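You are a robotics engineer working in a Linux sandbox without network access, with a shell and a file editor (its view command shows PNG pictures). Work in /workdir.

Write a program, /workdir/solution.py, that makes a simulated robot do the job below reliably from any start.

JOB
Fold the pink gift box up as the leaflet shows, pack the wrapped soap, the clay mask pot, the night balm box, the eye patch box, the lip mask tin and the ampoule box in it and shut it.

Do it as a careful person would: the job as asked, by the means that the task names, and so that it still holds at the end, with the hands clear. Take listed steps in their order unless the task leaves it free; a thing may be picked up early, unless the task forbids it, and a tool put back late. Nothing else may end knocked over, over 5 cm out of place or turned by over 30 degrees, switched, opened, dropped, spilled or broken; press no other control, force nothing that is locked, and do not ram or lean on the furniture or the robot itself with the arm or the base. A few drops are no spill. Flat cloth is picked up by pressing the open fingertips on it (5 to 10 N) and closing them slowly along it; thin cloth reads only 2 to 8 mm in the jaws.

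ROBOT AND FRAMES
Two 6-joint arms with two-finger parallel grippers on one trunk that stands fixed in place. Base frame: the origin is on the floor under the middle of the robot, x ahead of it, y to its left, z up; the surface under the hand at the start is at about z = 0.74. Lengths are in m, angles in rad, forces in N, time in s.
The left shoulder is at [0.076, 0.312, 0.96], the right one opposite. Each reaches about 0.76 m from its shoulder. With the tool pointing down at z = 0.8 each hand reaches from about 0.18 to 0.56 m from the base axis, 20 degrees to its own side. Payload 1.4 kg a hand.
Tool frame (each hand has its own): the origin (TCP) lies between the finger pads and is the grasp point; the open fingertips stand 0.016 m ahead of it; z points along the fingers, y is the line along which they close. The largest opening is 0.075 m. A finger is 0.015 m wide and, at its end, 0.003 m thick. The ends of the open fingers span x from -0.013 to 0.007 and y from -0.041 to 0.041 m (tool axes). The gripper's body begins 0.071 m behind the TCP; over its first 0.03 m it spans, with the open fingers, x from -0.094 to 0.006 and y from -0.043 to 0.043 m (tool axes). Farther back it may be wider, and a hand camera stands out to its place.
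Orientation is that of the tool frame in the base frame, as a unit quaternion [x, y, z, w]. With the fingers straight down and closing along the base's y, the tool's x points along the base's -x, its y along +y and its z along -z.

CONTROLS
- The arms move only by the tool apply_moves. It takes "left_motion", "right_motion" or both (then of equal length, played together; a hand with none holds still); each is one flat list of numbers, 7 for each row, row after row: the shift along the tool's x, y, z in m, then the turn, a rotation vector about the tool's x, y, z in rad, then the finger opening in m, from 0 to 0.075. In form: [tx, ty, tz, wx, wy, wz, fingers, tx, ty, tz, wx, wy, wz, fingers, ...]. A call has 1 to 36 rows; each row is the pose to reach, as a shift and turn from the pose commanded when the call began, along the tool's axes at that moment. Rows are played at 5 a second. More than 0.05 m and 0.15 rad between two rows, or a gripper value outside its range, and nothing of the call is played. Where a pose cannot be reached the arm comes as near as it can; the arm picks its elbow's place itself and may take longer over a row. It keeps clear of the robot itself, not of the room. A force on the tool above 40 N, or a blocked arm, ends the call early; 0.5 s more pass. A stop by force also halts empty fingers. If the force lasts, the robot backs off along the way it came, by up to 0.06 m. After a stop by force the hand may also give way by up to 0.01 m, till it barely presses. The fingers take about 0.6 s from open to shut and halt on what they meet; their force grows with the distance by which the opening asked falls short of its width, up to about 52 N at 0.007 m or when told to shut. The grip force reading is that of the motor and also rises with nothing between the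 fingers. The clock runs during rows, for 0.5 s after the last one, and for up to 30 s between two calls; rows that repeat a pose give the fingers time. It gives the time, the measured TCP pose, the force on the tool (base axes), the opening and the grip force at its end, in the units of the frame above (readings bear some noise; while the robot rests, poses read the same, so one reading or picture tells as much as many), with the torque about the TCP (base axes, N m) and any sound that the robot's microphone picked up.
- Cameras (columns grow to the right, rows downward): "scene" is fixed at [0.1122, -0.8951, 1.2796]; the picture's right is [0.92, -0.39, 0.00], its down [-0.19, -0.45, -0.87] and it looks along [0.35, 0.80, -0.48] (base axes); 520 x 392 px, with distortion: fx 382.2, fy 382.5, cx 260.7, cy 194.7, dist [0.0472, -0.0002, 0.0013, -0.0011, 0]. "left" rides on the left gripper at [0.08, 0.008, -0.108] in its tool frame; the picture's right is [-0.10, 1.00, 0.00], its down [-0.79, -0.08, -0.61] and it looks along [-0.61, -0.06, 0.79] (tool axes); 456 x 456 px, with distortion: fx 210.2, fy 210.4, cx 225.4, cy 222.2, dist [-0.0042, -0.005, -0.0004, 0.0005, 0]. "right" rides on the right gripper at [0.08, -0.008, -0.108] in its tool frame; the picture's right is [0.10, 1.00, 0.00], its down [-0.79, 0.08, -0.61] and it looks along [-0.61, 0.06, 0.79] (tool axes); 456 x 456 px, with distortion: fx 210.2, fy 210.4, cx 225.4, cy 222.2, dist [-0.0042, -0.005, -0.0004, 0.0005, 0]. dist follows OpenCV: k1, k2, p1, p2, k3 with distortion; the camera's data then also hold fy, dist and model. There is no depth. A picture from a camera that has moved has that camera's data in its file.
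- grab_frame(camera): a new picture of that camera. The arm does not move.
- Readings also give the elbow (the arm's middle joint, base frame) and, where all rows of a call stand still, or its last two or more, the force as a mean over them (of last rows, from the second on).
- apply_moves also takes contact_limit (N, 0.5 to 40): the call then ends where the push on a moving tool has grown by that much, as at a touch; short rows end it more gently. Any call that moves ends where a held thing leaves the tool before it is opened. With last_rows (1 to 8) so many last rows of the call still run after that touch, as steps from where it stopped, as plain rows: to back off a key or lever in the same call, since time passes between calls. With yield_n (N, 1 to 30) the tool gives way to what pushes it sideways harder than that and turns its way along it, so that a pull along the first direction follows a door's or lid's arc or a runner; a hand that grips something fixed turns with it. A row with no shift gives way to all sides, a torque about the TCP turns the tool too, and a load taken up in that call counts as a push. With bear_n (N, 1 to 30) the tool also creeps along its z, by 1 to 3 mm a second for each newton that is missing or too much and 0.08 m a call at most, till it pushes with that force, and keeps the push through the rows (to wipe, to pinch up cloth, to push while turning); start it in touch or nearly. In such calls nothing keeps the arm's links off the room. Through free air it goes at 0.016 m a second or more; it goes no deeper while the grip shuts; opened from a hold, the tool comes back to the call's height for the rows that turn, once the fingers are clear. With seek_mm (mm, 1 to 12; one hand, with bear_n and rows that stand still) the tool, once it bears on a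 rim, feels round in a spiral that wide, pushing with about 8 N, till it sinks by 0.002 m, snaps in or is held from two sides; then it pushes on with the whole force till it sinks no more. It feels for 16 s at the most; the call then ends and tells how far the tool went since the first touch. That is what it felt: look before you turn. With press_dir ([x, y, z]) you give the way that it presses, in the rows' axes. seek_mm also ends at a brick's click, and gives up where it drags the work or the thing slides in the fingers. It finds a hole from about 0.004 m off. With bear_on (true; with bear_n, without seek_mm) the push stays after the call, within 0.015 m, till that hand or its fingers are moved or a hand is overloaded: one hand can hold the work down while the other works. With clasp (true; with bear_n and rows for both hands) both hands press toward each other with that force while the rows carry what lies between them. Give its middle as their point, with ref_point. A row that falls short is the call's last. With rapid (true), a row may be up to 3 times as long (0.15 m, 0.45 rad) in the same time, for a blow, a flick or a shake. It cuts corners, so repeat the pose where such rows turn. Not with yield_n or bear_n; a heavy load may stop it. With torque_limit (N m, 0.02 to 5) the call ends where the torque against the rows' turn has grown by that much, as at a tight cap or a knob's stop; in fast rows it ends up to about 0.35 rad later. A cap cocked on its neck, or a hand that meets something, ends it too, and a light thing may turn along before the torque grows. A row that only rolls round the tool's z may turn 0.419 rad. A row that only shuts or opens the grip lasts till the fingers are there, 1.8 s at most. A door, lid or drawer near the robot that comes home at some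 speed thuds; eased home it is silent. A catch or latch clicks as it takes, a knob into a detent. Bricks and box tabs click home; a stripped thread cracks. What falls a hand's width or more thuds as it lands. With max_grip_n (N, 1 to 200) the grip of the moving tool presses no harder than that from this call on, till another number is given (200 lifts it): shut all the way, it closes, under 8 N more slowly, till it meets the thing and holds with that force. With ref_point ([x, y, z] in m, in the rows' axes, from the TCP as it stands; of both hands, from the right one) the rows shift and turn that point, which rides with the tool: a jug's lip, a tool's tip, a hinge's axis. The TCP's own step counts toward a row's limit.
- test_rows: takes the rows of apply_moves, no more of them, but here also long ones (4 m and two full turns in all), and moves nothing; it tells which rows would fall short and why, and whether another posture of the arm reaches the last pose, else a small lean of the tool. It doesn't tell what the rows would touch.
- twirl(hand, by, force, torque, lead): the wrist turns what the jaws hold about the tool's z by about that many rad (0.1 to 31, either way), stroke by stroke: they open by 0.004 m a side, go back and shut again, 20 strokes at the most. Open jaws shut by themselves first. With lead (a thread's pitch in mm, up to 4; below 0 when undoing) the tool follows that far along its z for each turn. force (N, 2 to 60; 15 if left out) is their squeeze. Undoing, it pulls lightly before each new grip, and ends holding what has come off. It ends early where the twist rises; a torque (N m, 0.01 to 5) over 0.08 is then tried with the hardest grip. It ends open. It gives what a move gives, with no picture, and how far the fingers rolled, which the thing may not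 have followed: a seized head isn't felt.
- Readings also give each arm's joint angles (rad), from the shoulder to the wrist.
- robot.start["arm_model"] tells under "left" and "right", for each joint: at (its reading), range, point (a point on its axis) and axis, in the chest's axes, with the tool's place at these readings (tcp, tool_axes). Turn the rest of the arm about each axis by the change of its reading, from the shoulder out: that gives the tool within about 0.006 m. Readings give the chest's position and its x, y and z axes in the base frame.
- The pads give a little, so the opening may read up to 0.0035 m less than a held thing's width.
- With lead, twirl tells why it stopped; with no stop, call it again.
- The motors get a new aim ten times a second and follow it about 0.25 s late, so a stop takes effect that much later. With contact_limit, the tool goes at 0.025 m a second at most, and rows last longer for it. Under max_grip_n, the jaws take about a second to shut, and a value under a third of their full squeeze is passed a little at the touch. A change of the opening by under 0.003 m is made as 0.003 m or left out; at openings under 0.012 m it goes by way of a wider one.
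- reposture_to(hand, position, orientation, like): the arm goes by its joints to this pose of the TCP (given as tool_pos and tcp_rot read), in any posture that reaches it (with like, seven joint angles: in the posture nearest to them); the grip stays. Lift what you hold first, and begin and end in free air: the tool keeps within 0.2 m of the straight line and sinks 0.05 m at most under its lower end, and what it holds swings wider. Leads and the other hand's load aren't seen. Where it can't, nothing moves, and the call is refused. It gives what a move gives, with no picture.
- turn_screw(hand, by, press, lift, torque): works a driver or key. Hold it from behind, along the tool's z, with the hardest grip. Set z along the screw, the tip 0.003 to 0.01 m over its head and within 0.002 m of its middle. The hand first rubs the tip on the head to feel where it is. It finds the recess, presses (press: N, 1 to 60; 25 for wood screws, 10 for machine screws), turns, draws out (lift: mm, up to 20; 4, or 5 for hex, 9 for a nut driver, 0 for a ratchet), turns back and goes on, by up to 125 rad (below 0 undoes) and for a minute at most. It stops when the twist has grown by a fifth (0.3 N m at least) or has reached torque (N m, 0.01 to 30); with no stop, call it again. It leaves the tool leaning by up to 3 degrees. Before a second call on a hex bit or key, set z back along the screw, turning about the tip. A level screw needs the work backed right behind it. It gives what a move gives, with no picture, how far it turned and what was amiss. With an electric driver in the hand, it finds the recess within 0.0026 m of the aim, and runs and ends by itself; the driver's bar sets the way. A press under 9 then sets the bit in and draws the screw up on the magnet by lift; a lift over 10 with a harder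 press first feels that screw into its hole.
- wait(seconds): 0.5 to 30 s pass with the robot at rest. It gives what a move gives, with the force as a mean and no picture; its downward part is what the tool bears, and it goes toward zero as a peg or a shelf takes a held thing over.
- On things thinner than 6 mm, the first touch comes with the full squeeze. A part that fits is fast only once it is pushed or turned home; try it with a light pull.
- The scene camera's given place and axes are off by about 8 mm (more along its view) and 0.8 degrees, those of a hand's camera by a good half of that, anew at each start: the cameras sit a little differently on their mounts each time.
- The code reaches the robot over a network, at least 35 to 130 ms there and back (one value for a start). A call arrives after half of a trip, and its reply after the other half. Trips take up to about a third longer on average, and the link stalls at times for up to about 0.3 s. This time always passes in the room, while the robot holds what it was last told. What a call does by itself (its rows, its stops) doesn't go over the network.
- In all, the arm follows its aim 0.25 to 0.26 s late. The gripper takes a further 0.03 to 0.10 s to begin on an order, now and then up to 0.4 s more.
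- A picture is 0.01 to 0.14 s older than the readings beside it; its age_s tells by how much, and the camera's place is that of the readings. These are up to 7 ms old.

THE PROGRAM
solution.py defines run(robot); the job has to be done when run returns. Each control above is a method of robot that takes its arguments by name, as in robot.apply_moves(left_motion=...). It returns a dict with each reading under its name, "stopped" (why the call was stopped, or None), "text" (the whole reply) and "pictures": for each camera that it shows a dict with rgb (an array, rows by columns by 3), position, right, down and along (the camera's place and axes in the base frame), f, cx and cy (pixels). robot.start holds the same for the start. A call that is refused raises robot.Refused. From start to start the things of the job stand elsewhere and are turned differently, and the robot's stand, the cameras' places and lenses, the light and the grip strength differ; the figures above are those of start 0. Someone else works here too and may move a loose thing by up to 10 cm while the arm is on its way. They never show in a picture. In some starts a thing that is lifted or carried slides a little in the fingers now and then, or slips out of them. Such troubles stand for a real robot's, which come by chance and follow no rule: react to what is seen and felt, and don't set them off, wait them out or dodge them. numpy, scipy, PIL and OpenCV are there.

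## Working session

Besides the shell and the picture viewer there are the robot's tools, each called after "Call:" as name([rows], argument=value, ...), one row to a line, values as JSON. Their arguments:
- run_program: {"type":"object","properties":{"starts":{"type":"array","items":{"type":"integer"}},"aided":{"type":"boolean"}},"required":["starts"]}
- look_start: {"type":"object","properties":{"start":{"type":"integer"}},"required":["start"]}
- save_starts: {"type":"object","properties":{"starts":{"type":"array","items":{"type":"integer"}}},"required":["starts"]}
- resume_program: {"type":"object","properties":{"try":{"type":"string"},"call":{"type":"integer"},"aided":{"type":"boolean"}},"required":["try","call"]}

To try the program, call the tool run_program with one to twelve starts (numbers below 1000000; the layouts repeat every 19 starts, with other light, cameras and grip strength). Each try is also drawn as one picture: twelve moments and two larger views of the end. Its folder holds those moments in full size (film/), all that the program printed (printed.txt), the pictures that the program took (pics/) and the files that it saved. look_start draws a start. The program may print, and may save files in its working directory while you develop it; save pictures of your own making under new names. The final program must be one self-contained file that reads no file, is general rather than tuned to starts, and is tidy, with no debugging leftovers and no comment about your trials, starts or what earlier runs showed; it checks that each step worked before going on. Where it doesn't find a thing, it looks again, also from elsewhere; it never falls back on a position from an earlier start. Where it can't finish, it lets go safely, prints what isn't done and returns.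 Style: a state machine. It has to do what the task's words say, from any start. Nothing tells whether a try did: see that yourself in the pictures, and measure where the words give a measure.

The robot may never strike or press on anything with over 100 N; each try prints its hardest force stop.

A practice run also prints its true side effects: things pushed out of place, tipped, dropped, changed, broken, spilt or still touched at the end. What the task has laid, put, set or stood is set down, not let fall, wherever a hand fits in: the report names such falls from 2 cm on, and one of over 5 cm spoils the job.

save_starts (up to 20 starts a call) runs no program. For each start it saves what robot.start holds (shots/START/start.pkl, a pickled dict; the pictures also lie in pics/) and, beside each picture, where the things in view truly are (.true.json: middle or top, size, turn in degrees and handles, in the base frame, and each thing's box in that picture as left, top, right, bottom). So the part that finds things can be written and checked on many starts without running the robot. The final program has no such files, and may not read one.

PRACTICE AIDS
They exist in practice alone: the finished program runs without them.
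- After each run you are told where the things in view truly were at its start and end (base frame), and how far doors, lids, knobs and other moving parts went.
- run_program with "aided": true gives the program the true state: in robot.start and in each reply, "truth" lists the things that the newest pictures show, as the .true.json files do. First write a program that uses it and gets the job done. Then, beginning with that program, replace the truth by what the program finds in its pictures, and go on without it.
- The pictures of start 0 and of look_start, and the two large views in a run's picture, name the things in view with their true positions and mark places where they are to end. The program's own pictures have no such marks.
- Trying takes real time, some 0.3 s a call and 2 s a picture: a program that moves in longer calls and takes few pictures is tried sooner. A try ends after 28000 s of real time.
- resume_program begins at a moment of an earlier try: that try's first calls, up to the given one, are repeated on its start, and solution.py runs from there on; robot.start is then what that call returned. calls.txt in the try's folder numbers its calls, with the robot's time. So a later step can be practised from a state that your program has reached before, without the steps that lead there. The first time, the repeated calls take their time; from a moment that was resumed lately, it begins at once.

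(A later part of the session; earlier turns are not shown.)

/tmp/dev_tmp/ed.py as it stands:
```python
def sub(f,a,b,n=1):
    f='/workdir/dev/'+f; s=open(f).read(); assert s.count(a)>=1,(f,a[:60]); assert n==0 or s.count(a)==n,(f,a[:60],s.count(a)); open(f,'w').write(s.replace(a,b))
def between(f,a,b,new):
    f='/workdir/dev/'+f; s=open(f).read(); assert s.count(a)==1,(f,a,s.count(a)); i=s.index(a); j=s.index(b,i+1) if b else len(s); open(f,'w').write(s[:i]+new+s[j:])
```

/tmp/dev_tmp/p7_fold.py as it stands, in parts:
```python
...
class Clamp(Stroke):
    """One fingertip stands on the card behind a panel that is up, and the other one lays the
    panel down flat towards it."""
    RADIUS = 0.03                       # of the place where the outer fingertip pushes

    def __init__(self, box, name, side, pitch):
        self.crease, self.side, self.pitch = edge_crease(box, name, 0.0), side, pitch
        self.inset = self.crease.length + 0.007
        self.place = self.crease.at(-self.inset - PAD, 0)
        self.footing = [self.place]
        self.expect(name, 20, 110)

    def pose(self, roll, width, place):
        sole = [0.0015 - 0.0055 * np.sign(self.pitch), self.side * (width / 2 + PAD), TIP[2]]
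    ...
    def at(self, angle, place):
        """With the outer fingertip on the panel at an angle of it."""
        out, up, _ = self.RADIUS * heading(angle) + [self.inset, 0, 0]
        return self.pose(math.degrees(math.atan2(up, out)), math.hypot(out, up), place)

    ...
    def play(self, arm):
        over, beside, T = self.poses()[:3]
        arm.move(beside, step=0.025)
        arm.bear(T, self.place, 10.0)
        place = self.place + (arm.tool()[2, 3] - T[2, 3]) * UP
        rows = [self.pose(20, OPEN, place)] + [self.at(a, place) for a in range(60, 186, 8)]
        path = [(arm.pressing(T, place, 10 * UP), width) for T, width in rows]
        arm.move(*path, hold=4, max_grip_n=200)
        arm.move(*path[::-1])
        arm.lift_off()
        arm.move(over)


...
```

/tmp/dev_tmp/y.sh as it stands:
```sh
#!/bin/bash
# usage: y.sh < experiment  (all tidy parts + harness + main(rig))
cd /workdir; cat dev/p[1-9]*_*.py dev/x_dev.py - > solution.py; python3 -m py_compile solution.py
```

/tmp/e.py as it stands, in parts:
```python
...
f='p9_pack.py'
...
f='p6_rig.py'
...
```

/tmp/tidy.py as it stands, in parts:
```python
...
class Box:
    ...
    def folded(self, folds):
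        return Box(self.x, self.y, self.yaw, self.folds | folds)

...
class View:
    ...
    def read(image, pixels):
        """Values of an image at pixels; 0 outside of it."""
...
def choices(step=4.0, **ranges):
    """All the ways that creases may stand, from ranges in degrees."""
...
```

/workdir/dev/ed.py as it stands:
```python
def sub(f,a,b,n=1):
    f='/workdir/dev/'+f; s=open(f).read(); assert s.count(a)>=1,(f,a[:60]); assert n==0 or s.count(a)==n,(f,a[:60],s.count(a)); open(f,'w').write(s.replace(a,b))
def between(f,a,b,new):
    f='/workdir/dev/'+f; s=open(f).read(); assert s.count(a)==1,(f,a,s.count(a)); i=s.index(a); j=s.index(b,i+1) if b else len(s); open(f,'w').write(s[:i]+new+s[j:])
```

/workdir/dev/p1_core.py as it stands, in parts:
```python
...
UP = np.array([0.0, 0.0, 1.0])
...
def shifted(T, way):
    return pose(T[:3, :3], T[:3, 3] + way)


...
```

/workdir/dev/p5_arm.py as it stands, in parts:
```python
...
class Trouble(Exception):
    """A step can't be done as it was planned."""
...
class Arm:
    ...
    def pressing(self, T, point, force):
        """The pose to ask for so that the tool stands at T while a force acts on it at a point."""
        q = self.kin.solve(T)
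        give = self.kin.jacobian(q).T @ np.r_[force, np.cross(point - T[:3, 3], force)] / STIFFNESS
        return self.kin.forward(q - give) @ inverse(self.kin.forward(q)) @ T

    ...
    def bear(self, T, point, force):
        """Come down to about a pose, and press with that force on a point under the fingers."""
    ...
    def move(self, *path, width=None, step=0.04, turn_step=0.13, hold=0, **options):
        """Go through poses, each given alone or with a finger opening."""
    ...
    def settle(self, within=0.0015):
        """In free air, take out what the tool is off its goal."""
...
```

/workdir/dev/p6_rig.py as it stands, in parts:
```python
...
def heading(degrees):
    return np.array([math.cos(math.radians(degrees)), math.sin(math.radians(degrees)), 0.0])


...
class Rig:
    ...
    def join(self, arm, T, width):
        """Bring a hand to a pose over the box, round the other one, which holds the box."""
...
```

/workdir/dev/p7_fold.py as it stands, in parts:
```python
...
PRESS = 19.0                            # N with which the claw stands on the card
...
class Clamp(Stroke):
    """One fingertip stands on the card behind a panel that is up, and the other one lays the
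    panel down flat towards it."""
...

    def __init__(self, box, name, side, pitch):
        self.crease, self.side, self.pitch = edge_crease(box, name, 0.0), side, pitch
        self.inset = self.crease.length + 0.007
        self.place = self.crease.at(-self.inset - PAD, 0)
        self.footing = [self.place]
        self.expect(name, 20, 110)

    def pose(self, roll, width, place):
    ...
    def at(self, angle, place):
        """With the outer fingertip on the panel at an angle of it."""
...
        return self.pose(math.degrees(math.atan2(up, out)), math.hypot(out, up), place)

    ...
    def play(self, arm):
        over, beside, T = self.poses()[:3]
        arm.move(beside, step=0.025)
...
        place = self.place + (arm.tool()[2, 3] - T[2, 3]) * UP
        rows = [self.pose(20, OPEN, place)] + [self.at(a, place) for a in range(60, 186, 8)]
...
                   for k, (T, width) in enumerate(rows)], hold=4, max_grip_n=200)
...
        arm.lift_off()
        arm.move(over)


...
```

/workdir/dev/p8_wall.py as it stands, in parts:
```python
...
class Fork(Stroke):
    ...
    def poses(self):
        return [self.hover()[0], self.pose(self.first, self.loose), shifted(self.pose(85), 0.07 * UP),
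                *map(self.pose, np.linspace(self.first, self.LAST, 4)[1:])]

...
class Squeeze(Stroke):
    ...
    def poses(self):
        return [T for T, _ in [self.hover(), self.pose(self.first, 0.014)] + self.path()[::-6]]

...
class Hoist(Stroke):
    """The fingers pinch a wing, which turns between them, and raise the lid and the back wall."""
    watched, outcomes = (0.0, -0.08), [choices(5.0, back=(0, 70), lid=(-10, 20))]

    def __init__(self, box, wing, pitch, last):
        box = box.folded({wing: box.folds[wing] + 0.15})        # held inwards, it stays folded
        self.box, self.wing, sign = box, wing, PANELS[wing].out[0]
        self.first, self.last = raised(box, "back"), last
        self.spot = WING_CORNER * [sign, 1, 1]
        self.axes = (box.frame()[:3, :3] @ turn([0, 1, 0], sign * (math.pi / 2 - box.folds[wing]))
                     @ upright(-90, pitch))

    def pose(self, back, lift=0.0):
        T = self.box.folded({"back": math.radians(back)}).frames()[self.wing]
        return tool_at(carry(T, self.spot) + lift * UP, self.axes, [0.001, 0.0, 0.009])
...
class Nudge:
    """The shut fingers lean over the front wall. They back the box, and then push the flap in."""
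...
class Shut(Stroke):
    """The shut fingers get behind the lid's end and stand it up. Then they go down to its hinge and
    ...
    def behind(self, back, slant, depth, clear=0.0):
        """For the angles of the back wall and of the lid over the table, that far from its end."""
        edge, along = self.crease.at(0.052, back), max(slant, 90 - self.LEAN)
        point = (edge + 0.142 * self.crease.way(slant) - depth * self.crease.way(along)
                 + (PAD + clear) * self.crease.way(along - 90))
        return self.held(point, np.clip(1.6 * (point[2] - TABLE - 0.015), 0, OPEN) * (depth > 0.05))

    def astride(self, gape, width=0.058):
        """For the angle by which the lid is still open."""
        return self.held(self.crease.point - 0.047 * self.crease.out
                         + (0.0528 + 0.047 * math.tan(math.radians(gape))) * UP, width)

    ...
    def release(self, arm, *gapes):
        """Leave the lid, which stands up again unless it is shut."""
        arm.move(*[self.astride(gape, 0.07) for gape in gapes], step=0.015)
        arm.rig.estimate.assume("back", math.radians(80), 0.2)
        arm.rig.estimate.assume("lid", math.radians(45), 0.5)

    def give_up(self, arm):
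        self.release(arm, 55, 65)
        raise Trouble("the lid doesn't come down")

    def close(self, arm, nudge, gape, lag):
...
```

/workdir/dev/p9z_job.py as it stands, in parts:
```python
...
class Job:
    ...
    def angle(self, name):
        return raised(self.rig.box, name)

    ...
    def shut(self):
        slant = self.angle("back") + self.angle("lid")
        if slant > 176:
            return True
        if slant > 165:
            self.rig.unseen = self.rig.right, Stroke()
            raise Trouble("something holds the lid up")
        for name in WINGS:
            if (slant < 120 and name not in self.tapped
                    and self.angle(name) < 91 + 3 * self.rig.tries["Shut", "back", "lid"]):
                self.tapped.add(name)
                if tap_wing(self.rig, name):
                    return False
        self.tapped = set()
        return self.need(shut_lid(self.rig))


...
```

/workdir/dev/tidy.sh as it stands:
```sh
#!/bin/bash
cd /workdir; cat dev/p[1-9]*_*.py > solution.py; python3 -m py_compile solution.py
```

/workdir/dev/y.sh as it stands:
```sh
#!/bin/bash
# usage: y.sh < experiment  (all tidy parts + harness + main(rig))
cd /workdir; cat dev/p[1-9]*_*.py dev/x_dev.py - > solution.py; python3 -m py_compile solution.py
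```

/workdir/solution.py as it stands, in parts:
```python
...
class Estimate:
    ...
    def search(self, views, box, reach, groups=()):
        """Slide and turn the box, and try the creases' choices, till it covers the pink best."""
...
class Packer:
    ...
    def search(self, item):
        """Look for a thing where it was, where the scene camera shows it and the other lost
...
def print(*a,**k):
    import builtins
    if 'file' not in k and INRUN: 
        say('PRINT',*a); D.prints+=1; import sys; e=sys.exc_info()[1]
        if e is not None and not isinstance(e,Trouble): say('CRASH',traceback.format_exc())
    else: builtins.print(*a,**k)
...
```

Call:
resume_program(try="093_start97", call=541, aided=true)

```text
start 97: the program ran to its end; ended at 1141 s after 187 calls; force stops 0; side effects: none; picture: runs/094_start97/film.png
truly, at the start (base frame, m): pink gift box middle [0.385, -0.135, 0.741], turned 151.0 degrees; wrapped soap middle [0.51, 0.266, 0.755], turned -89.0 degrees; pink gift box inside top [0.384, -0.136, 0.742], turned 151.0 degrees; clay mask pot middle [0.519, 0.176, 0.755], turned -72.0 degrees; night balm box middle [0.598, 0.184, 0.755], turned -90.0 degrees; eye patch box middle [0.43, 0.258, 0.754], turned -80.0 degrees; lip mask tin middle [0.439, 0.168, 0.753], turned -93.0 degrees; ampoule box middle [0.59, 0.274, 0.753], turned -81.0 degrees; pink gift box right side middle [0.278, -0.076, 0.741], turned to 0.0 degrees (shut 90.0, open 0.0); pink gift box right front ear middle [0.327, 0.013, 0.741], turned to -0.0 degrees (shut 90.0, open 0.0); pink gift box right back ear middle [0.23, -0.164, 0.741], turned to 0.0 degrees (shut 90.0, open 0.0); pink gift box front wall middle [0.433, -0.047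, 0.741], turned to -0.0 degrees (shut 90.0, open 0.0); pink gift box wall top middle [0.447, -0.022, 0.741], turned to -0.0 degrees (shut 90.0, open 0.0); pink gift box back wall middle [0.336, -0.223, 0.741], turned to -0.0 degrees (shut 90.0, open 0.0); pink gift box inner wall middle [0.46, 0.003, 0.741], turned to -0.0 degrees (shut 90.0, open 0.0); goods tray middle [0.514, 0.221, 0.747], turned -84.0 degrees
truly, at the end (base frame, m): pink gift box middle [0.449, -0.099, 0.741], turned 163.0 degrees; wrapped soap middle [0.51, 0.266, 0.755], turned -89.0 degrees; pink gift box inside top [0.448, -0.1, 0.742], turned 163.0 degrees; clay mask pot middle [0.519, 0.176, 0.755], turned -72.0 degrees; night balm box middle [0.598, 0.184, 0.755], turned -90.0 degrees; eye patch box middle [0.43, 0.258, 0.754], turned -80.0 degrees; lip mask tin middle [0.439, 0.168, 0.753], turned -93.0 degrees; ampoule box middle [0.59, 0.274, 0.753], turned -81.0 degrees; pink gift box lid flap middle [0.365, -0.368, 0.759], turned to 53.0 degrees (shut 90.0, open 0.0); pink gift box left lid wing middle [0.475, -0.318, 0.761], turned to 94.5 degrees (shut 90.0, open 0.0); pink gift box lid middle [0.39, -0.287, 0.741], turned to -0.0 degrees (shut 90.0, open 0.0); pink gift box right lid wing middle [0.304, -0.264, 0.761], turned to 99.5 degrees (shut 90.0, open 0.0); pink gift box back wall middle [0.419, -0.195, 0.741], turned to -0.0 degrees (shut 90.0, open 0.0); pink gift box left back ear middle [0.493, -0.187, 0.767], turned to 92.2 degrees (shut 90.0, open 0.0); pink gift box right back ear middle [0.363, -0.146, 0.766], turned to 93.5 degrees (shut 90.0, open 0.0); pink gift box left side middle [0.541, -0.128, 0.767], turned to 89.2 degrees (shut 90.0, open 0.0)
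truly, parts that move: pink gift box right side turns from 90 (shut) to 0 (open) degrees: 0 at the start, 0 to 158.8 on the way, 91 at the end; pink gift box right front ear turns from 90 (shut) to 0 (open) degrees: -0 at the start, -46 to 142.1 on the way, 89.6 at the end; pink gift box right back ear turns from 90 (shut) to 0 (open) degrees: 0 at the start, -46.4 to 172 on the way, 93.5 at the end; pink gift box front wall turns from 90 (shut) to 0 (open) degrees: -0 at the start, -1.7 to 90.8 on the way, 89.5 at the end; pink gift box wall top turns from 90 (shut) to 0 (open) degrees: -0 at the start, -2.1 to 89.6 on the way, 88 at the end; pink gift box back wall turns from 90 (shut) to 0 (open) degrees: -0 at the start, -2 to 0.3 on the way, -0 at the end; pink gift box inner wall turns from 90 (shut) to 0 (open) degrees: -0 at the start, -0.1 to 156.4 on the way, 91.2 at the end; pink gift box left side turns from 90 (shut) to 0 (open) degrees: -0 at the start, -0 to 152.1 on the way, 89.2 at the end
```

```bash
cd /workdir; cp bak_089/solution_tidy.py solution.py; python3 /tmp/clamps.py 094 | cut -c1-200; grep -E "PRINT|STOP|END|CRASH" runs/094*/log.txt
```

```text
nw 110 150 n 1 side,pitch,max,hand in,box in,box after,F0,F1,grip,x,y,rest [  -1.    0.  143.   25.    8.   -1.    8.   34.   21.  321. -311.   80.]
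nw 170 180 n 2 side,pitch,max,hand in,box in,box after,F0,F1,grip,x,y,rest [  -1.     0.   172.    30.     5.    -0.5   15.    19.5    2.5  339.5
 -316.    97.5]
fw 170 180 n 1 side,pitch,max,hand in,box in,box after,F0,F1,grip,x,y,rest [   1.    0.  172.   26.   -1.   -1.    9.   25.    1.  463. -321.   94.]
('nw', -1, 0, 143, 25, 8, -1, 8, 34, 21, 321, -311, 80)
('nw', -1, 0, 172, 30, 5, 0, 16, 20, 4, 336, -317, 95)
('nw', -1, 0, 172, 30, 5, -1, 14, 19, 1, 343, -315, 100)
('fw', 1, 0, 172, 26, -1, -1, 9, 25, 1, 463, -321, 94)
#728 END Enough('until')
```

```bash
cd /workdir; python3 - <<'E'
exec(open('/workdir/dev/ed.py').read())
sub('p7_fold.py','''        arm.bear(T, self.place, 10.0)
''','''        arm.bear(T, self.place, self.PRESS)
''')
sub('p7_fold.py','''        lead = self.PUSH * self.crease.out
        arm.move(*[(arm.pressing(T, place, 10 * UP + lead * min(k / 4, 1)), width)
                   for k, (T, width) in enumerate(rows)], hold=4, max_grip_n=200)
        arm.move(*[(arm.pressing(T, place, 10 * UP), width) for T, width in rows[::-1]])
''','''        down, inward = self.PRESS * UP, self.PUSH * self.crease.out
        arm.move(*[(arm.pressing(T, place, down + inward * min(k / 4, 1)), width)
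                   for k, (T, width) in enumerate(rows)], hold=4, max_grip_n=200)
        arm.move(*[(arm.pressing(T, place, down), width) for T, width in rows[::-1]])
''')
sub('p7_fold.py','''    RADIUS = 0.03                       # of the place where the outer fingertip pushes
    PUSH = 5.0                          # inwards, so that the inner one doesn't slip on the card
''','''    PRESS, PUSH = 12.0, 5.0             # down and inwards, so that the standing one doesn't slip
''')
sub('p7_fold.py','''        out, up, _ = self.RADIUS * heading(angle) + [self.inset, 0, 0]
''','''        radius = np.interp(angle, [90, 135, 180], [0.03, 0.035, 0.032])
        out, up, _ = radius * heading(angle) + [self.inset, 0, 0]
''')
E
printf 'def main(job):\n    job.take_turn(); job.rig.review()\n' | dev/y.sh
```

```text
(no output)
```

Call:
resume_program(try="093_start97", call=541, aided=true)

```text
start 97: the program ran to its end; ended at 908 s after 20 calls; force stops 0; side effects: none; picture: runs/095_start97/film.png
truly, at the start (base frame, m): pink gift box middle [0.385, -0.135, 0.741], turned 151.0 degrees; wrapped soap middle [0.51, 0.266, 0.755], turned -89.0 degrees; pink gift box inside top [0.384, -0.136, 0.742], turned 151.0 degrees; clay mask pot middle [0.519, 0.176, 0.755], turned -72.0 degrees; night balm box middle [0.598, 0.184, 0.755], turned -90.0 degrees; eye patch box middle [0.43, 0.258, 0.754], turned -80.0 degrees; lip mask tin middle [0.439, 0.168, 0.753], turned -93.0 degrees; ampoule box middle [0.59, 0.274, 0.753], turned -81.0 degrees; pink gift box right side middle [0.278, -0.076, 0.741], turned to 0.0 degrees (shut 90.0, open 0.0); pink gift box right front ear middle [0.327, 0.013, 0.741], turned to -0.0 degrees (shut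 90.0, open 0.0); pink gift box right back ear middle [0.23, -0.164, 0.741], turned to 0.0 degrees (shut 90.0, open 0.0); pink gift box front wall middle [0.433, -0.047, 0.741], turned to -0.0 degrees (shut 90.0, open 0.0); pink gift box wall top middle [0.447, -0.022, 0.741], turned to -0.0 degrees (shut 90.0, open 0.0); pink gift box back wall middle [0.336, -0.223, 0.741], turned to -0.0 degrees (shut 90.0, open 0.0); pink gift box inner wall middle [0.46, 0.003, 0.741], turned to -0.0 degrees (shut 90.0, open 0.0); goods tray middle [0.514, 0.221, 0.747], turned -84.0 degrees
truly, at the end (base frame, m): pink gift box middle [0.414, -0.107, 0.741], turned 180.0 degrees; wrapped soap middle [0.51, 0.266, 0.755], turned -89.0 degrees; pink gift box inside top [0.414, -0.108, 0.742], turned 180.0 degrees; clay mask pot middle [0.519, 0.176, 0.755], turned -72.0 degrees; night balm box middle [0.598, 0.184, 0.755], turned -90.0 degrees; eye patch box middle [0.43, 0.258, 0.754], turned -80.0 degrees; lip mask tin middle [0.439, 0.168, 0.753], turned -93.0 degrees; ampoule box middle [0.59, 0.274, 0.753], turned -81.0 degrees; pink gift box right back ear middle [0.345, -0.177, 0.767], turned to 94.0 degrees (shut 90.0, open 0.0); pink gift box right lid wing middle [0.322, -0.308, 0.761], turned to 94.4 degrees (shut 90.0, open 0.0); pink gift box back wall middle [0.413, -0.208, 0.741], turned to -0.0 degrees (shut 90.0, open 0.0); pink gift box lid middle [0.413, -0.305, 0.741], turned to 0.0 degrees (shut 90.0, open 0.0); pink gift box left back ear middle [0.482, -0.178, 0.767], turned to 92.5 degrees (shut 90.0, open 0.0); pink gift box right side middle [0.317, -0.106, 0.767], turned to 89.2 degrees (shut 90.0, open 0.0); pink gift box lid flap middle [0.412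, -0.398, 0.741], turned to 0.4 degrees (shut 90.0, open 0.0); pink gift box left lid wing middle [0.526, -0.309, 0.741], turned to 0.5 degrees (shut 90.0, open 0.0)
truly, parts that move: pink gift box right side turns from 90 (shut) to 0 (open) degrees: 0 at the start, 0 to 89.2 on the way, 89.2 at the end; pink gift box right front ear turns from 90 (shut) to 0 (open) degrees: -0 at the start, -0 to -0 on the way, -0 at the end; pink gift box right back ear turns from 90 (shut) to 0 (open) degrees: 0 at the start, 0 to 94 on the way, 94 at the end; pink gift box front wall turns from 90 (shut) to 0 (open) degrees: -0 at the start, -0 to -0 on the way, -0 at the end; pink gift box wall top turns from 90 (shut) to 0 (open) degrees: -0 at the start, -0 to -0 on the way, -0 at the end; pink gift box back wall turns from 90 (shut) to 0 (open) degrees: -0 at the start, -0 to -0 on the way, -0 at the end; pink gift box inner wall turns from 90 (shut) to 0 (open) degrees: -0 at the start, -0 to -0 on the way, -0 at the end; pink gift box right lid wing turns from 90 (shut) to 0 (open) degrees: 69.8 at the start, 69.8 to 172 on the way, 94.4 at the end
```

```bash
cd /workdir; cp bak_089/solution_tidy.py solution.py; python3 /tmp/clamps.py 095 | cut -c1-200; grep -E "PRINT|STOP|END|CRASH" runs/095*/log.txt; sed -n '/^class Stroke/,/^def perform/p' dev/p7_fold.py
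```

```text
nw 170 180 n 1 side,pitch,max,hand in,box in,box after,F0,F1,grip,x,y,rest [  -1.    0.  172.   31.    4.    0.   14.   24.   18.  323. -313.   94.]
('nw', -1, 0, 172, 31, 4, 0, 14, 24, 18, 323, -313, 94)
class Stroke:
    """A hand's work on the box. hover gives the pose and the opening from which it begins, poses
    its farthest poses, and play does it. Afterwards the box is looked at from over the watched
    point, where each group of outcomes lists the ways that some creases may stand."""
    footing = [(0.0, 0.0, 0.0)]         # points that have to be over the table
    elbow = 0.0
    stay = 0.0                          # what speaks against moving the box for it
    watched, outcomes = (0.0, 0.0), ()

    def expect(self, name, low, high):
        """The stroke leaves a crease between two angles."""
        panel = PANELS[name]
        self.watched = panel.hinge[:2] * [0.33, 0.85]
        self.outcomes = [choices(3.0, **{name: (low, high)})]


def perform(rig, plan, kinds, pins=None, aids=None, arms=None):
```

```bash
cd /workdir
printf 'def run(robot):\n    robot.grab_frame(camera="scene")\n' > solution.py; python3 - <<'E'
import glob
R='/workdir/runs/089_start97'
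pics=sorted((int(f.split('/')[-1].split('_')[0]),f.split('_')[-1]) for f in glob.glob(R+'/pics/*.png'))
calls=[l.split() for l in open(R+'/calls.txt') if 'grab_frame' in l]
print(len(pics),len(calls))
for p,c in zip(pics[::-1],calls[::-1]):
    if 895<p[0]<945: print(p,c[:2])
E
```

```text
283 280
(943, 'left.png') ['905', '1407.1']
(941, 'scene.png') ['903', '1401.2']
(939, 'scene.png') ['901', '1395.5']
(938, 'right.png') ['900', '1395.4']
(922, 'scene.png') ['884', '1366.1']
(921, 'right.png') ['883', '1366.0']
(910, 'scene.png') ['872', '1347.5']
(909, 'right.png') ['871', '1347.3']
(901, 'scene.png') ['863', '1331.2']
(900, 'right.png') ['862', '1331.1']
```

Call:
resume_program(try="089_start97", call=884, aided=true)

```text
start 97: the program ran to its end; ended at 1366 s after 1 calls; force stops 0; side effects: gift box is still touched; picture: runs/096_start97/film.png
truly, at the start (base frame, m): pink gift box middle [0.385, -0.135, 0.741], turned 151.0 degrees; wrapped soap middle [0.51, 0.266, 0.755], turned -89.0 degrees; pink gift box inside top [0.384, -0.136, 0.742], turned 151.0 degrees; clay mask pot middle [0.519, 0.176, 0.755], turned -72.0 degrees; night balm box middle [0.598, 0.184, 0.755], turned -90.0 degrees; eye patch box middle [0.43, 0.258, 0.754], turned -80.0 degrees; lip mask tin middle [0.439, 0.168, 0.753], turned -93.0 degrees; ampoule box middle [0.59, 0.274, 0.753], turned -81.0 degrees; pink gift box right side middle [0.278, -0.076, 0.741], turned to 0.0 degrees (shut 90.0, open 0.0); pink gift box right front ear middle [0.327, 0.013, 0.741], turned to -0.0 degrees (shut 90.0, open 0.0); pink gift box right back ear middle [0.23, -0.164, 0.741], turned to 0.0 degrees (shut 90.0, open 0.0); pink gift box front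 wall middle [0.433, -0.047, 0.741], turned to -0.0 degrees (shut 90.0, open 0.0); pink gift box wall top middle [0.447, -0.022, 0.741], turned to -0.0 degrees (shut 90.0, open 0.0); pink gift box back wall middle [0.336, -0.223, 0.741], turned to -0.0 degrees (shut 90.0, open 0.0); pink gift box inner wall middle [0.46, 0.003, 0.741], turned to -0.0 degrees (shut 90.0, open 0.0); goods tray middle [0.514, 0.221, 0.747], turned -84.0 degrees
truly, at the end (base frame, m): pink gift box middle [0.436, -0.067, 0.741], turned 179.0 degrees; wrapped soap middle [0.51, 0.266, 0.755], turned -89.0 degrees; pink gift box inside top [0.436, -0.068, 0.742], turned 179.0 degrees; clay mask pot middle [0.519, 0.176, 0.755], turned -72.0 degrees; night balm box middle [0.598, 0.184, 0.755], turned -90.0 degrees; eye patch box middle [0.43, 0.258, 0.754], turned -80.0 degrees; lip mask tin middle [0.439, 0.168, 0.753], turned -93.0 degrees; ampoule box middle [0.59, 0.274, 0.753], turned -81.0 degrees; pink gift box inner wall middle [0.437, 0.003, 0.768], turned to 92.7 degrees (shut 90.0, open 0.0); pink gift box front wall middle [0.437, 0.008, 0.767], turned to 89.5 degrees (shut 90.0, open 0.0); pink gift box wall top middle [0.437, 0.006, 0.793], turned to 86.5 degrees (shut 90.0, open 0.0); pink gift box left front ear middle [0.504, 0.005, 0.767], turned to 89.6 degrees (shut 90.0, open 0.0); pink gift box right front ear middle [0.371, 0.007, 0.766], turned to 89.6 degrees (shut 90.0, open 0.0); pink gift box left side middle [0.532, -0.068, 0.767], turned to 89.1 degrees (shut 90.0, open 0.0); pink gift box right lid wing middle [0.341, -0.266, 0.761], turned to 94.8 degrees (shut 90.0, open 0.0); pink gift box right side middle [0.341, -0.065, 0.767], turned to 91.5 degrees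 (shut 90.0, open 0.0)
truly, parts that move: pink gift box right side turns from 90 (shut) to 0 (open) degrees: 0 at the start, 0 to 159.1 on the way, 91.5 at the end; pink gift box right front ear turns from 90 (shut) to 0 (open) degrees: -0 at the start, -47.1 to 142.2 on the way, 89.6 at the end; pink gift box right back ear turns from 90 (shut) to 0 (open) degrees: 0 at the start, -47.5 to 172 on the way, 92.3 at the end; pink gift box front wall turns from 90 (shut) to 0 (open) degrees: -0 at the start, -1.1 to 92.7 on the way, 89.5 at the end; pink gift box wall top turns from 90 (shut) to 0 (open) degrees: -0 at the start, -0.3 to 88.4 on the way, 86.5 at the end; pink gift box back wall turns from 90 (shut) to 0 (open) degrees: -0 at the start, -1 to 0.3 on the way, -0.1 at the end; pink gift box inner wall turns from 90 (shut) to 0 (open) degrees: -0 at the start, -0.2 to 156.4 on the way, 92.7 at the end; pink gift box left side turns from 90 (shut) to 0 (open) degrees: -0 at the start, -0 to 153.3 on the way, 89.1 at the end
```

```bash
cd /workdir; cp bak_089/solution_tidy.py solution.py; python3 - <<'E'
import glob,re
# true wing angles before / after each Hoist, with the estimates
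for d in sorted(glob.glob('/workdir/runs/07[7-9]_*')+glob.glob('/workdir/runs/08[07]_*')+glob.glob('/workdir/runs/093_*')):
    try: L=open(d+'/log.txt').read().split('\n')
    except: continue
    for i,l in enumerate(L):
        if 'STROKE Hoist' in l and 'GLANCE' in L[i-1]:
            k='nw' if 'near' in l else 'fw'
            a=re.search(k+r' (\S+)',L[i-1]); j=next((x for x in L[i:] if 'LOOK' in x),''); b=re.search(k+r' (\S+)',j)
            tr=[int(v) for x in L[i:i+14] for v in re.findall(k+r'=(\d+)',x)]
            print(d[-2:],k,a and a[1],min(tr,default=0),b and b[1],end=' | ')
E
```

```text
t0 nw 94/91 90 93/90 | t1 fw 92/90 90 92/91 | 10 fw 94/93 90 93/91? | 11 fw 94/91 91 96/92 | 12 nw 97/94 92 95/92 | 13 fw 95/93 92 95/92 | t2 fw 95/94 92 93/92 | t3 nw 93/91 91 94/91 | t5 nw 97/96 88 92/89 | t6 fw 89/88 87 89/88 | t8 fw 95/93 90 94/92 | t9 nw 98/95 89 92/89 | 21 nw 99/96 90 93/90 | 22 nw 96/94 93 93/93 | 23 fw 95/94 91 95/92 | 26 fw 93/91 91 93/92 | 27 fw 95/94 91 96/94 | 30 fw 89/88 88 90/89 | 31 nw 98/95 93 97/94 | 33 fw 93/91 91 95/92 | 34 nw 97/95 90 95/92 | 35 nw 97/94 89 92/89 | 36 fw 89/88 86 90/88 | 37 fw 93/91 91 92/91 | 38 fw 92/91 90 92/91 | 39 fw 88/88 85 90/87 | 40 fw 90/89 88 91/90 | 43 fw 93/91 91 93/92 | 44 nw 95/92 92 95/92 | 45 fw 93/92 91 91/91 | 46 fw 95/94 92 95/92 | 47 nw 99/96 92 97/95 | 48 fw 95/94 92 98/92 | 49 fw 89/88 88 90/88 | 51 fw 89/88 88 91/89 | 53 fw 94/93 91 95/91 | 39 fw 97/95 95 97/95 | 44 nw 99/97 93 96/93 | 49 fw 97/95 95 96/95 | 53 nw 97/94 88 95/94 | 54 fw 96/94 94 95/94 | 55 nw 102/97 86 91/86 | 55 fw 98/96 94 97/96 | 56 fw 96/95 95 97/95 | 57 nw 98/95 94 97/95 | 58 nw 96/94 91 95/92 | 59 nw 97/94 94 96/94 | 61 fw 100/97 96 98/96 | 65 fw 96/94 94 95/94 | 78 nw 92/89 89 92/90 | 80 nw 98/95 84 90/84 | 97 nw 94/91 91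 91/91 | 
```

```bash
cd /workdir
python3 - <<'E'
exec(open('/workdir/dev/ed.py').read())
sub('p8_wall.py','''    watched, outcomes = (0.0, -0.08), [choices(5.0, back=(0, 70), lid=(-10, 20))]

    def __init__(self, box, wing, pitch, last):
        box = box.folded({wing: box.folds[wing] + 0.15})        # held inwards, it stays folded
''','''    watched, RISES = (0.0, -0.08), choices(5.0, back=(0, 70), lid=(-10, 20))

    def __init__(self, box, wing, pitch, last):
        self.outcomes = [self.RISES, choices(3.0, **{wing: (65, 105)})]
        box = box.folded({wing: box.folds[wing] + 0.22})        # held inwards, it stays folded
''')
sub('p8_wall.py','''        self.release(arm, 55, 65)
        raise Trouble("the lid doesn't come down")
''','''        """The lid may spring far back now, so the other hand is to look at it, from the front."""
        self.watched, arm.rig.unseen = (0.0, 0.06), (arm.other, self)
        self.release(arm, 55, 65)
        raise Trouble("the lid doesn't come down")
''')
sub('p9z_job.py','''self.angle(name) < 91 + 3 * self.rig.tries["Shut", "back", "lid"]''','''self.angle(name) < 95 + 3 * self.rig.tries["Shut", "back", "lid"]''')
E
grep -E "TURN (shut|back_wall)" runs/093_start97/log.txt
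cat > /tmp/e97.py <<'E'
MAXFAIL=3
_play=Shut.play
def once(self,arm,aid):
    Shut.play=_play
    rig, other = arm.rig, arm.other
    backing, low, high, over, _ = Nudge(rig.box, *aid.kind).poses()
    rig.join(other, high, 0.0)
    other.move(low, shifted(backing, -0.012 * self.crease.out), step=0.02, hold=1)
    other.settle(0.002)
    other.move(backing, step=0.006)
    arm.move(self.behind(*self.stages[0], 0.022), step=0.025, hold=1)
    arm.settle(0.003)
    arm.move(*[self.behind(*stage) for stage in self.stages[:-3]], step=0.015)
    arm.move(self.astride(55), step=0.005, hold=1)
    self.give_up(arm)
Shut.play=once
E
dev/y.sh < /tmp/e97.py; python3 dev/keep.py 093_start97:shut
```

```text
#891 TURN back_wall 0 t=1414
#913 TURN back_wall 1 t=1456
#1051 TURN shut 0 t=1684
#1086 TURN shut 1 t=1737
093_start97 1051 1683.7
```

Call:
resume_program(try="093_start97", call=1051, aided=true)

```text
start 97: the program ran to its end; ended at 1848 s after 99 calls; force stops 0; side effects: none; picture: runs/097_start97/film.png
truly, at the start (base frame, m): pink gift box middle [0.385, -0.135, 0.741], turned 151.0 degrees; wrapped soap middle [0.51, 0.266, 0.755], turned -89.0 degrees; pink gift box inside top [0.384, -0.136, 0.742], turned 151.0 degrees; clay mask pot middle [0.519, 0.176, 0.755], turned -72.0 degrees; night balm box middle [0.598, 0.184, 0.755], turned -90.0 degrees; eye patch box middle [0.43, 0.258, 0.754], turned -80.0 degrees; lip mask tin middle [0.439, 0.168, 0.753], turned -93.0 degrees; ampoule box middle [0.59, 0.274, 0.753], turned -81.0 degrees; pink gift box right side middle [0.278, -0.076, 0.741], turned to 0.0 degrees (shut 90.0, open 0.0); pink gift box right front ear middle [0.327, 0.013, 0.741], turned to -0.0 degrees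 (shut 90.0, open 0.0); pink gift box right back ear middle [0.23, -0.164, 0.741], turned to 0.0 degrees (shut 90.0, open 0.0); pink gift box front wall middle [0.433, -0.047, 0.741], turned to -0.0 degrees (shut 90.0, open 0.0); pink gift box wall top middle [0.447, -0.022, 0.741], turned to -0.0 degrees (shut 90.0, open 0.0); pink gift box back wall middle [0.336, -0.223, 0.741], turned to -0.0 degrees (shut 90.0, open 0.0); pink gift box inner wall middle [0.46, 0.003, 0.741], turned to -0.0 degrees (shut 90.0, open 0.0); goods tray middle [0.514, 0.221, 0.747], turned -84.0 degrees
truly, at the end (base frame, m): pink gift box middle [0.331, -0.041, 0.741], turned -171.0 degrees; pink gift box back wall middle [0.343, -0.116, 0.767], turned to 87.8 degrees (shut 90.0, open 0.0); goods tray middle [0.514, 0.221, 0.747], turned -84.0 degrees; pink gift box right lid wing middle [0.241, -0.059, 0.77], turned to 91.0 degrees (shut 90.0, open 0.0); pink gift box right side middle [0.237, -0.056, 0.767], turned to 91.4 degrees (shut 90.0, open 0.0); pink gift box lid middle [0.332, -0.047, 0.79], turned to 94.3 degrees (shut 90.0, open 0.0); pink gift box wall top middle [0.32, 0.03, 0.793], turned to 87.7 degrees (shut 90.0, open 0.0); pink gift box front wall middle [0.319, 0.033, 0.767], turned to 89.5 degrees (shut 90.0, open 0.0); pink gift box inner wall middle [0.32, 0.028, 0.768], turned to 91.5 degrees (shut 90.0, open 0.0); pink gift box lid flap middle [0.321, 0.024, 0.766], turned to 85.6 degrees (shut 90.0, open 0.0); pink gift box left side middle [0.426, -0.026, 0.767], turned to 90.8 degrees (shut 90.0, open 0.0)
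truly, parts that move: pink gift box right side turns from 90 (shut) to 0 (open) degrees: 0 at the start, 0 to 91.5 on the way, 91.4 at the end; pink gift box right front ear turns from 90 (shut) to 0 (open) degrees: -0 at the start, -0 to 89.6 on the way, 89.6 at the end; pink gift box right back ear turns from 90 (shut) to 0 (open) degrees: 0 at the start, 0 to 94 on the way, 93.6 at the end; pink gift box front wall turns from 90 (shut) to 0 (open) degrees: -0 at the start, -0 to 89.7 on the way, 89.5 at the end; pink gift box wall top turns from 90 (shut) to 0 (open) degrees: -0 at the start, -0 to 88 on the way, 87.7 at the end; pink gift box back wall turns from 90 (shut) to 0 (open) degrees: -0 at the start, -0.3 to 90.6 on the way, 87.8 at the end; pink gift box inner wall turns from 90 (shut) to 0 (open) degrees: -0 at the start, -0 to 91.5 on the way, 91.5 at the end; pink gift box right lid wing turns from 90 (shut) to 0 (open) degrees: 69.8 at the start, 69.8 to 156 on the way, 91 at the end
```

```bash
cd /workdir; cp bak_089/solution_tidy.py solution.py; grep -E "STROKE|LOOK|GLANCE|PRINT|STOP|END|FIN|CRASH|SLIDE|NOROOM" runs/097_start97/log.txt | sed -E 's/ (near|far|front|top|inner|nfe|ffe|nbe|fbe) [0-9]+\/[0-9-]+\??//g' | cut -c1-150 | head -60
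```

```text
#1051 STROKE Tap ['near wing'] (90, 0)
#1056 GLANCE good True 0.69 at 0.332 -0.049 11 err [-2.3  3.3 -0.4] back 25/26 flap 51/49 nw 91/91 fw 101/99 0.2s
#1056 STROKE Tap ['near wing'] (90, 0)
#1062 LOOK good True 0.66 at 0.334 -0.047 12 err [-1.1  4.8 -0.2] back 25/26 flap 50/49 nw 92/91 fw 102/99 0.3s
#1062 LOOK good True 0.66 at 0.334 -0.047 12 err [-1.1  4.9 -0.1] back 25/26 flap 49/49 nw 92/91 fw 102/99 0.3s
#1062 STROKE Shut ['back', 'lid'] (1, 0)
#1067 GLANCE good True 0.62 at 0.335 -0.045 12 err [-0.5  6.8 -0.2] back 25/26 flap 49/49 nw 93/91 fw 102/99 0.2s
#1067 STROKE Shut ['back', 'lid'] (1, 0)
#1075 PRINT shut the lid: the lid doesn't come down
#1087 LOOK BAD True 0.67 at 0.335 -0.050 10 err [-1.7  5.1 -0.5] back 40/42? lid 16/13? flap 15/49 nw 94/91 fw 102/99? 1.7s
#1087 LOOK BAD True 0.66 at 0.334 -0.050 11 err [-2.3  4.5 -0.4] back 39/42? lid 17/13? flap 15/49 nw 94/91 fw 102/99? 1.6s
#1087 STROKE Tap ['near wing'] (90, 0)
#1090 GLANCE good True 0.75 at 0.334 -0.048 11 err [-2.3  6.6 -0.5] back 41/42? lid 13/13 flap 51/49 nw 93/91 fw 101/99? 0.2s
#1090 STROKE Tap ['near wing'] (90, 0)
#1097 LOOK good True 0.67 at 0.338 -0.049 13 err [-1.9  4.3  0.6] back 41/42 lid 12/13 flap 51/49 nw 91/91 fw 100/99 0.3s
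#1097 STROKE Tap ['far wing'] (0, 15)
#1101 GLANCE good True 0.74 at 0.340 -0.045 12 err [ 1.1  7.7 -0.1] back 41/42 lid 13/13 flap 51/49 nw 91/91 fw 102/99 0.2s
#1101 STROKE Tap ['far wing'] (0, 15)
#1108 LOOK good True 0.64 at 0.334 -0.047 9 err [-0.8  8.3  0.3] back 46/43 lid 8/13 flap 51/49 nw 90/91 fw 103/99 0.3s
#1108 LOOK good True 0.64 at 0.333 -0.047 9 err [-1.   8.3  0.3] back 46/43 lid 8/13 flap 51/49 nw 90/91 fw 103/99 0.3s
#1108 STROKE Shut ['back', 'lid'] (1, 0)
#1112 GLANCE good True 0.65 at 0.333 -0.048 9 err [-1.1  7.1 -0.1] back 46/43 lid 8/13 flap 51/49 nw 90/91 fw 103/99? 0.1s
#1112 STROKE Shut ['back', 'lid'] (1, 0)
#1123 GLANCE good True 0.75 at 0.331 -0.047 9 err [-2.2  3.2 -0.7] back 90/90 lid 61/61 flap 51/49 nw 90/91 fw 103/99? 0.4s
#1146 LOOK BAD True 0.88 at 0.330 -0.034 9 err [-1.2  9.1  0.1] back 87/88 lid 93/94 flap 19/86 nw 90/91 fw 103/99? 1.7s
#1150 PRINT The box is packed and shut.
#1150 FIN t=1848 [331 -41 0 y9 t0] near=91 far=91 front=90 top=88 inner=92 back=88 lid=94 flap=86 nw=91
```

```bash
cd /workdir; python3 - <<'E'
exec(open('/workdir/dev/ed.py').read())
sub('p8_wall.py','''        self.watched, arm.rig.unseen = (0.0, 0.06), (arm.other, self)
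''','''        self.watched, self.outcomes = (0.0, 0.06), self.outcomes[:1]
        arm.rig.unseen = arm.other, self
''')
sub('p7_fold.py','''    PRESS, PUSH = 12.0, 5.0             # down and inwards, so that the standing one doesn't slip
''','''    PRESS, PUSH = 12.0, 5.0             # down and inwards, so that the first one doesn't slip
''')
E
dev/tidy.sh; awk 'length>102{print FILENAME": "FNR": "length}' solution.py; diff bak_089/solution_tidy.py solution.py; grep -nE "open\(|pickle|import |truth|print\(" solution.py; timeout 300 python3 /tmp/dry.py "[2,6,15]" | cut -c1-330
```

```text
1833c1833
<     RADIUS = 0.03                       # of the place where the outer fingertip pushes
---
>     PRESS, PUSH = 12.0, 5.0             # down and inwards, so that the first one doesn't slip
1848c1848,1849
<         out, up, _ = self.RADIUS * heading(angle) + [self.inset, 0, 0]
---
>         radius = np.interp(angle, [90, 135, 180], [0.03, 0.035, 0.032])
>         out, up, _ = radius * heading(angle) + [self.inset, 0, 0]
1862c1863
<         arm.bear(T, self.place, 10.0)
---
>         arm.bear(T, self.place, self.PRESS)
1865,1867c1866,1869
<         path = [(arm.pressing(T, place, 10 * UP), width) for T, width in rows]
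<         arm.move(*path, hold=4, max_grip_n=200)
<         arm.move(*path[::-1])
---
>         down, inward = self.PRESS * UP, self.PUSH * self.crease.out
>         arm.move(*[(arm.pressing(T, place, down + inward * min(k / 4, 1)), width)
>                    for k, (T, width) in enumerate(rows)], hold=4, max_grip_n=200)
>         arm.move(*[(arm.pressing(T, place, down), width) for T, width in rows[::-1]])
2207c2209
<     watched, outcomes = (0.0, -0.08), [choices(5.0, back=(0, 70), lid=(-10, 20))]
---
>     watched, RISES = (0.0, -0.08), choices(5.0, back=(0, 70), lid=(-10, 20))
2210c2212,2213
<         box = box.folded({wing: box.folds[wing] + 0.15})        # held inwards, it stays folded
---
>         self.outcomes = [self.RISES, choices(3.0, **{wing: (65, 105)})]
>         box = box.folded({wing: box.folds[wing] + 0.22})        # held inwards, it stays folded
2386a2390,2392
>         """The lid may spring far back now, so the other hand is to look at it, from the front."""
>         self.watched, self.outcomes = (0.0, 0.06), self.outcomes[:1]
>         arm.rig.unseen = arm.other, self
2935c2941
<                     and self.angle(name) < 91 + 3 * self.rig.tries["Shut", "back", "lid"]):
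---
>                     and self.angle(name) < 95 + 3 * self.rig.tries["Shut", "back", "lid"]):
8:import collections
9:import contextlib
10:import copy
11:import itertools
12:import math
13:import re
15:import cv2
16:import numpy as np
17:from scipy.linalg import block_diag
18:from scipy.spatial.distance import cdist
19:from scipy.spatial.transform import Rotation
2846:        print(f"Not done: {left}." if left else "The box is packed and shut.")
2856:            print(f"{part}: {trouble}")
2 38,-12,-28 >44,-17,-1 Cl0 Scr1/43 >38,-17,-1 Cl1 Scr3/38 | For4/37 >32,-8,-1 Fol1/39 >38,-12,13 For1/35 Sqr0/40 For1/33 Sqr0/31 | Cl7 Scl1/35 Lil5/42 >41,-12,-1 Tul3/31 | Cl0 >32,-17,27 Pi3 Cl1 Cl0 >30,-20,-1 Pi0 Cl0 >33,-20,-1 Cl0 Pi0 | >35,-14,-10 Ho2/32 | Ta0 Ta2 Sh0/48 | 8s
6 36,-22,1 >39,-40,15 Cl0 Scr4/48 Cl0 >33,-36,1 Scr1/32 | >42,-31,15 For3/30 >39,-31,15 For3/31 For2/66 Sqr1/54 >36,-27,15 For2/36 Sqr0/53 | Cl7 Scl1/40 >33,-13,1 Lil5/42 >39,-10,-17 Tul4/36 | >42,-15,-4 Cl0 >33,-28,24 Pi3 Cl1 >33,-28,-4 Cl0 >31,-22,-4 Pi0 Cl0 >31,-22,10 Cl0 Pi0 | >34,-13,-4 Ho3/30 | Ta0 Ta2 Sh0/48 | 9s
15 50,-22,-5 >47,-49,50 Cl1 >47,-40,23 Scr2/49 >44,-36,23 Cl0 Scr4/55 | For3/30 >44,-36,9 For3/19 For3/71 Sqr2/74 >41,-31,-5 For2/38 Sqr1/67 | Cl7 >41,-22,23 Scl1/40 >41,-13,23 Lil5/31 >41,-12,23 Tul2/30 | Cl4 Pi8 >47,-12,-18 Cl1 Cl0 >47,-12,-46 Pi0 Cl0 >50,-12,-18 Cl0 Pi0 | >44,-7,-18 Ho4/34 | Ta1 Ta1 Sh2/49 | 12s
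```

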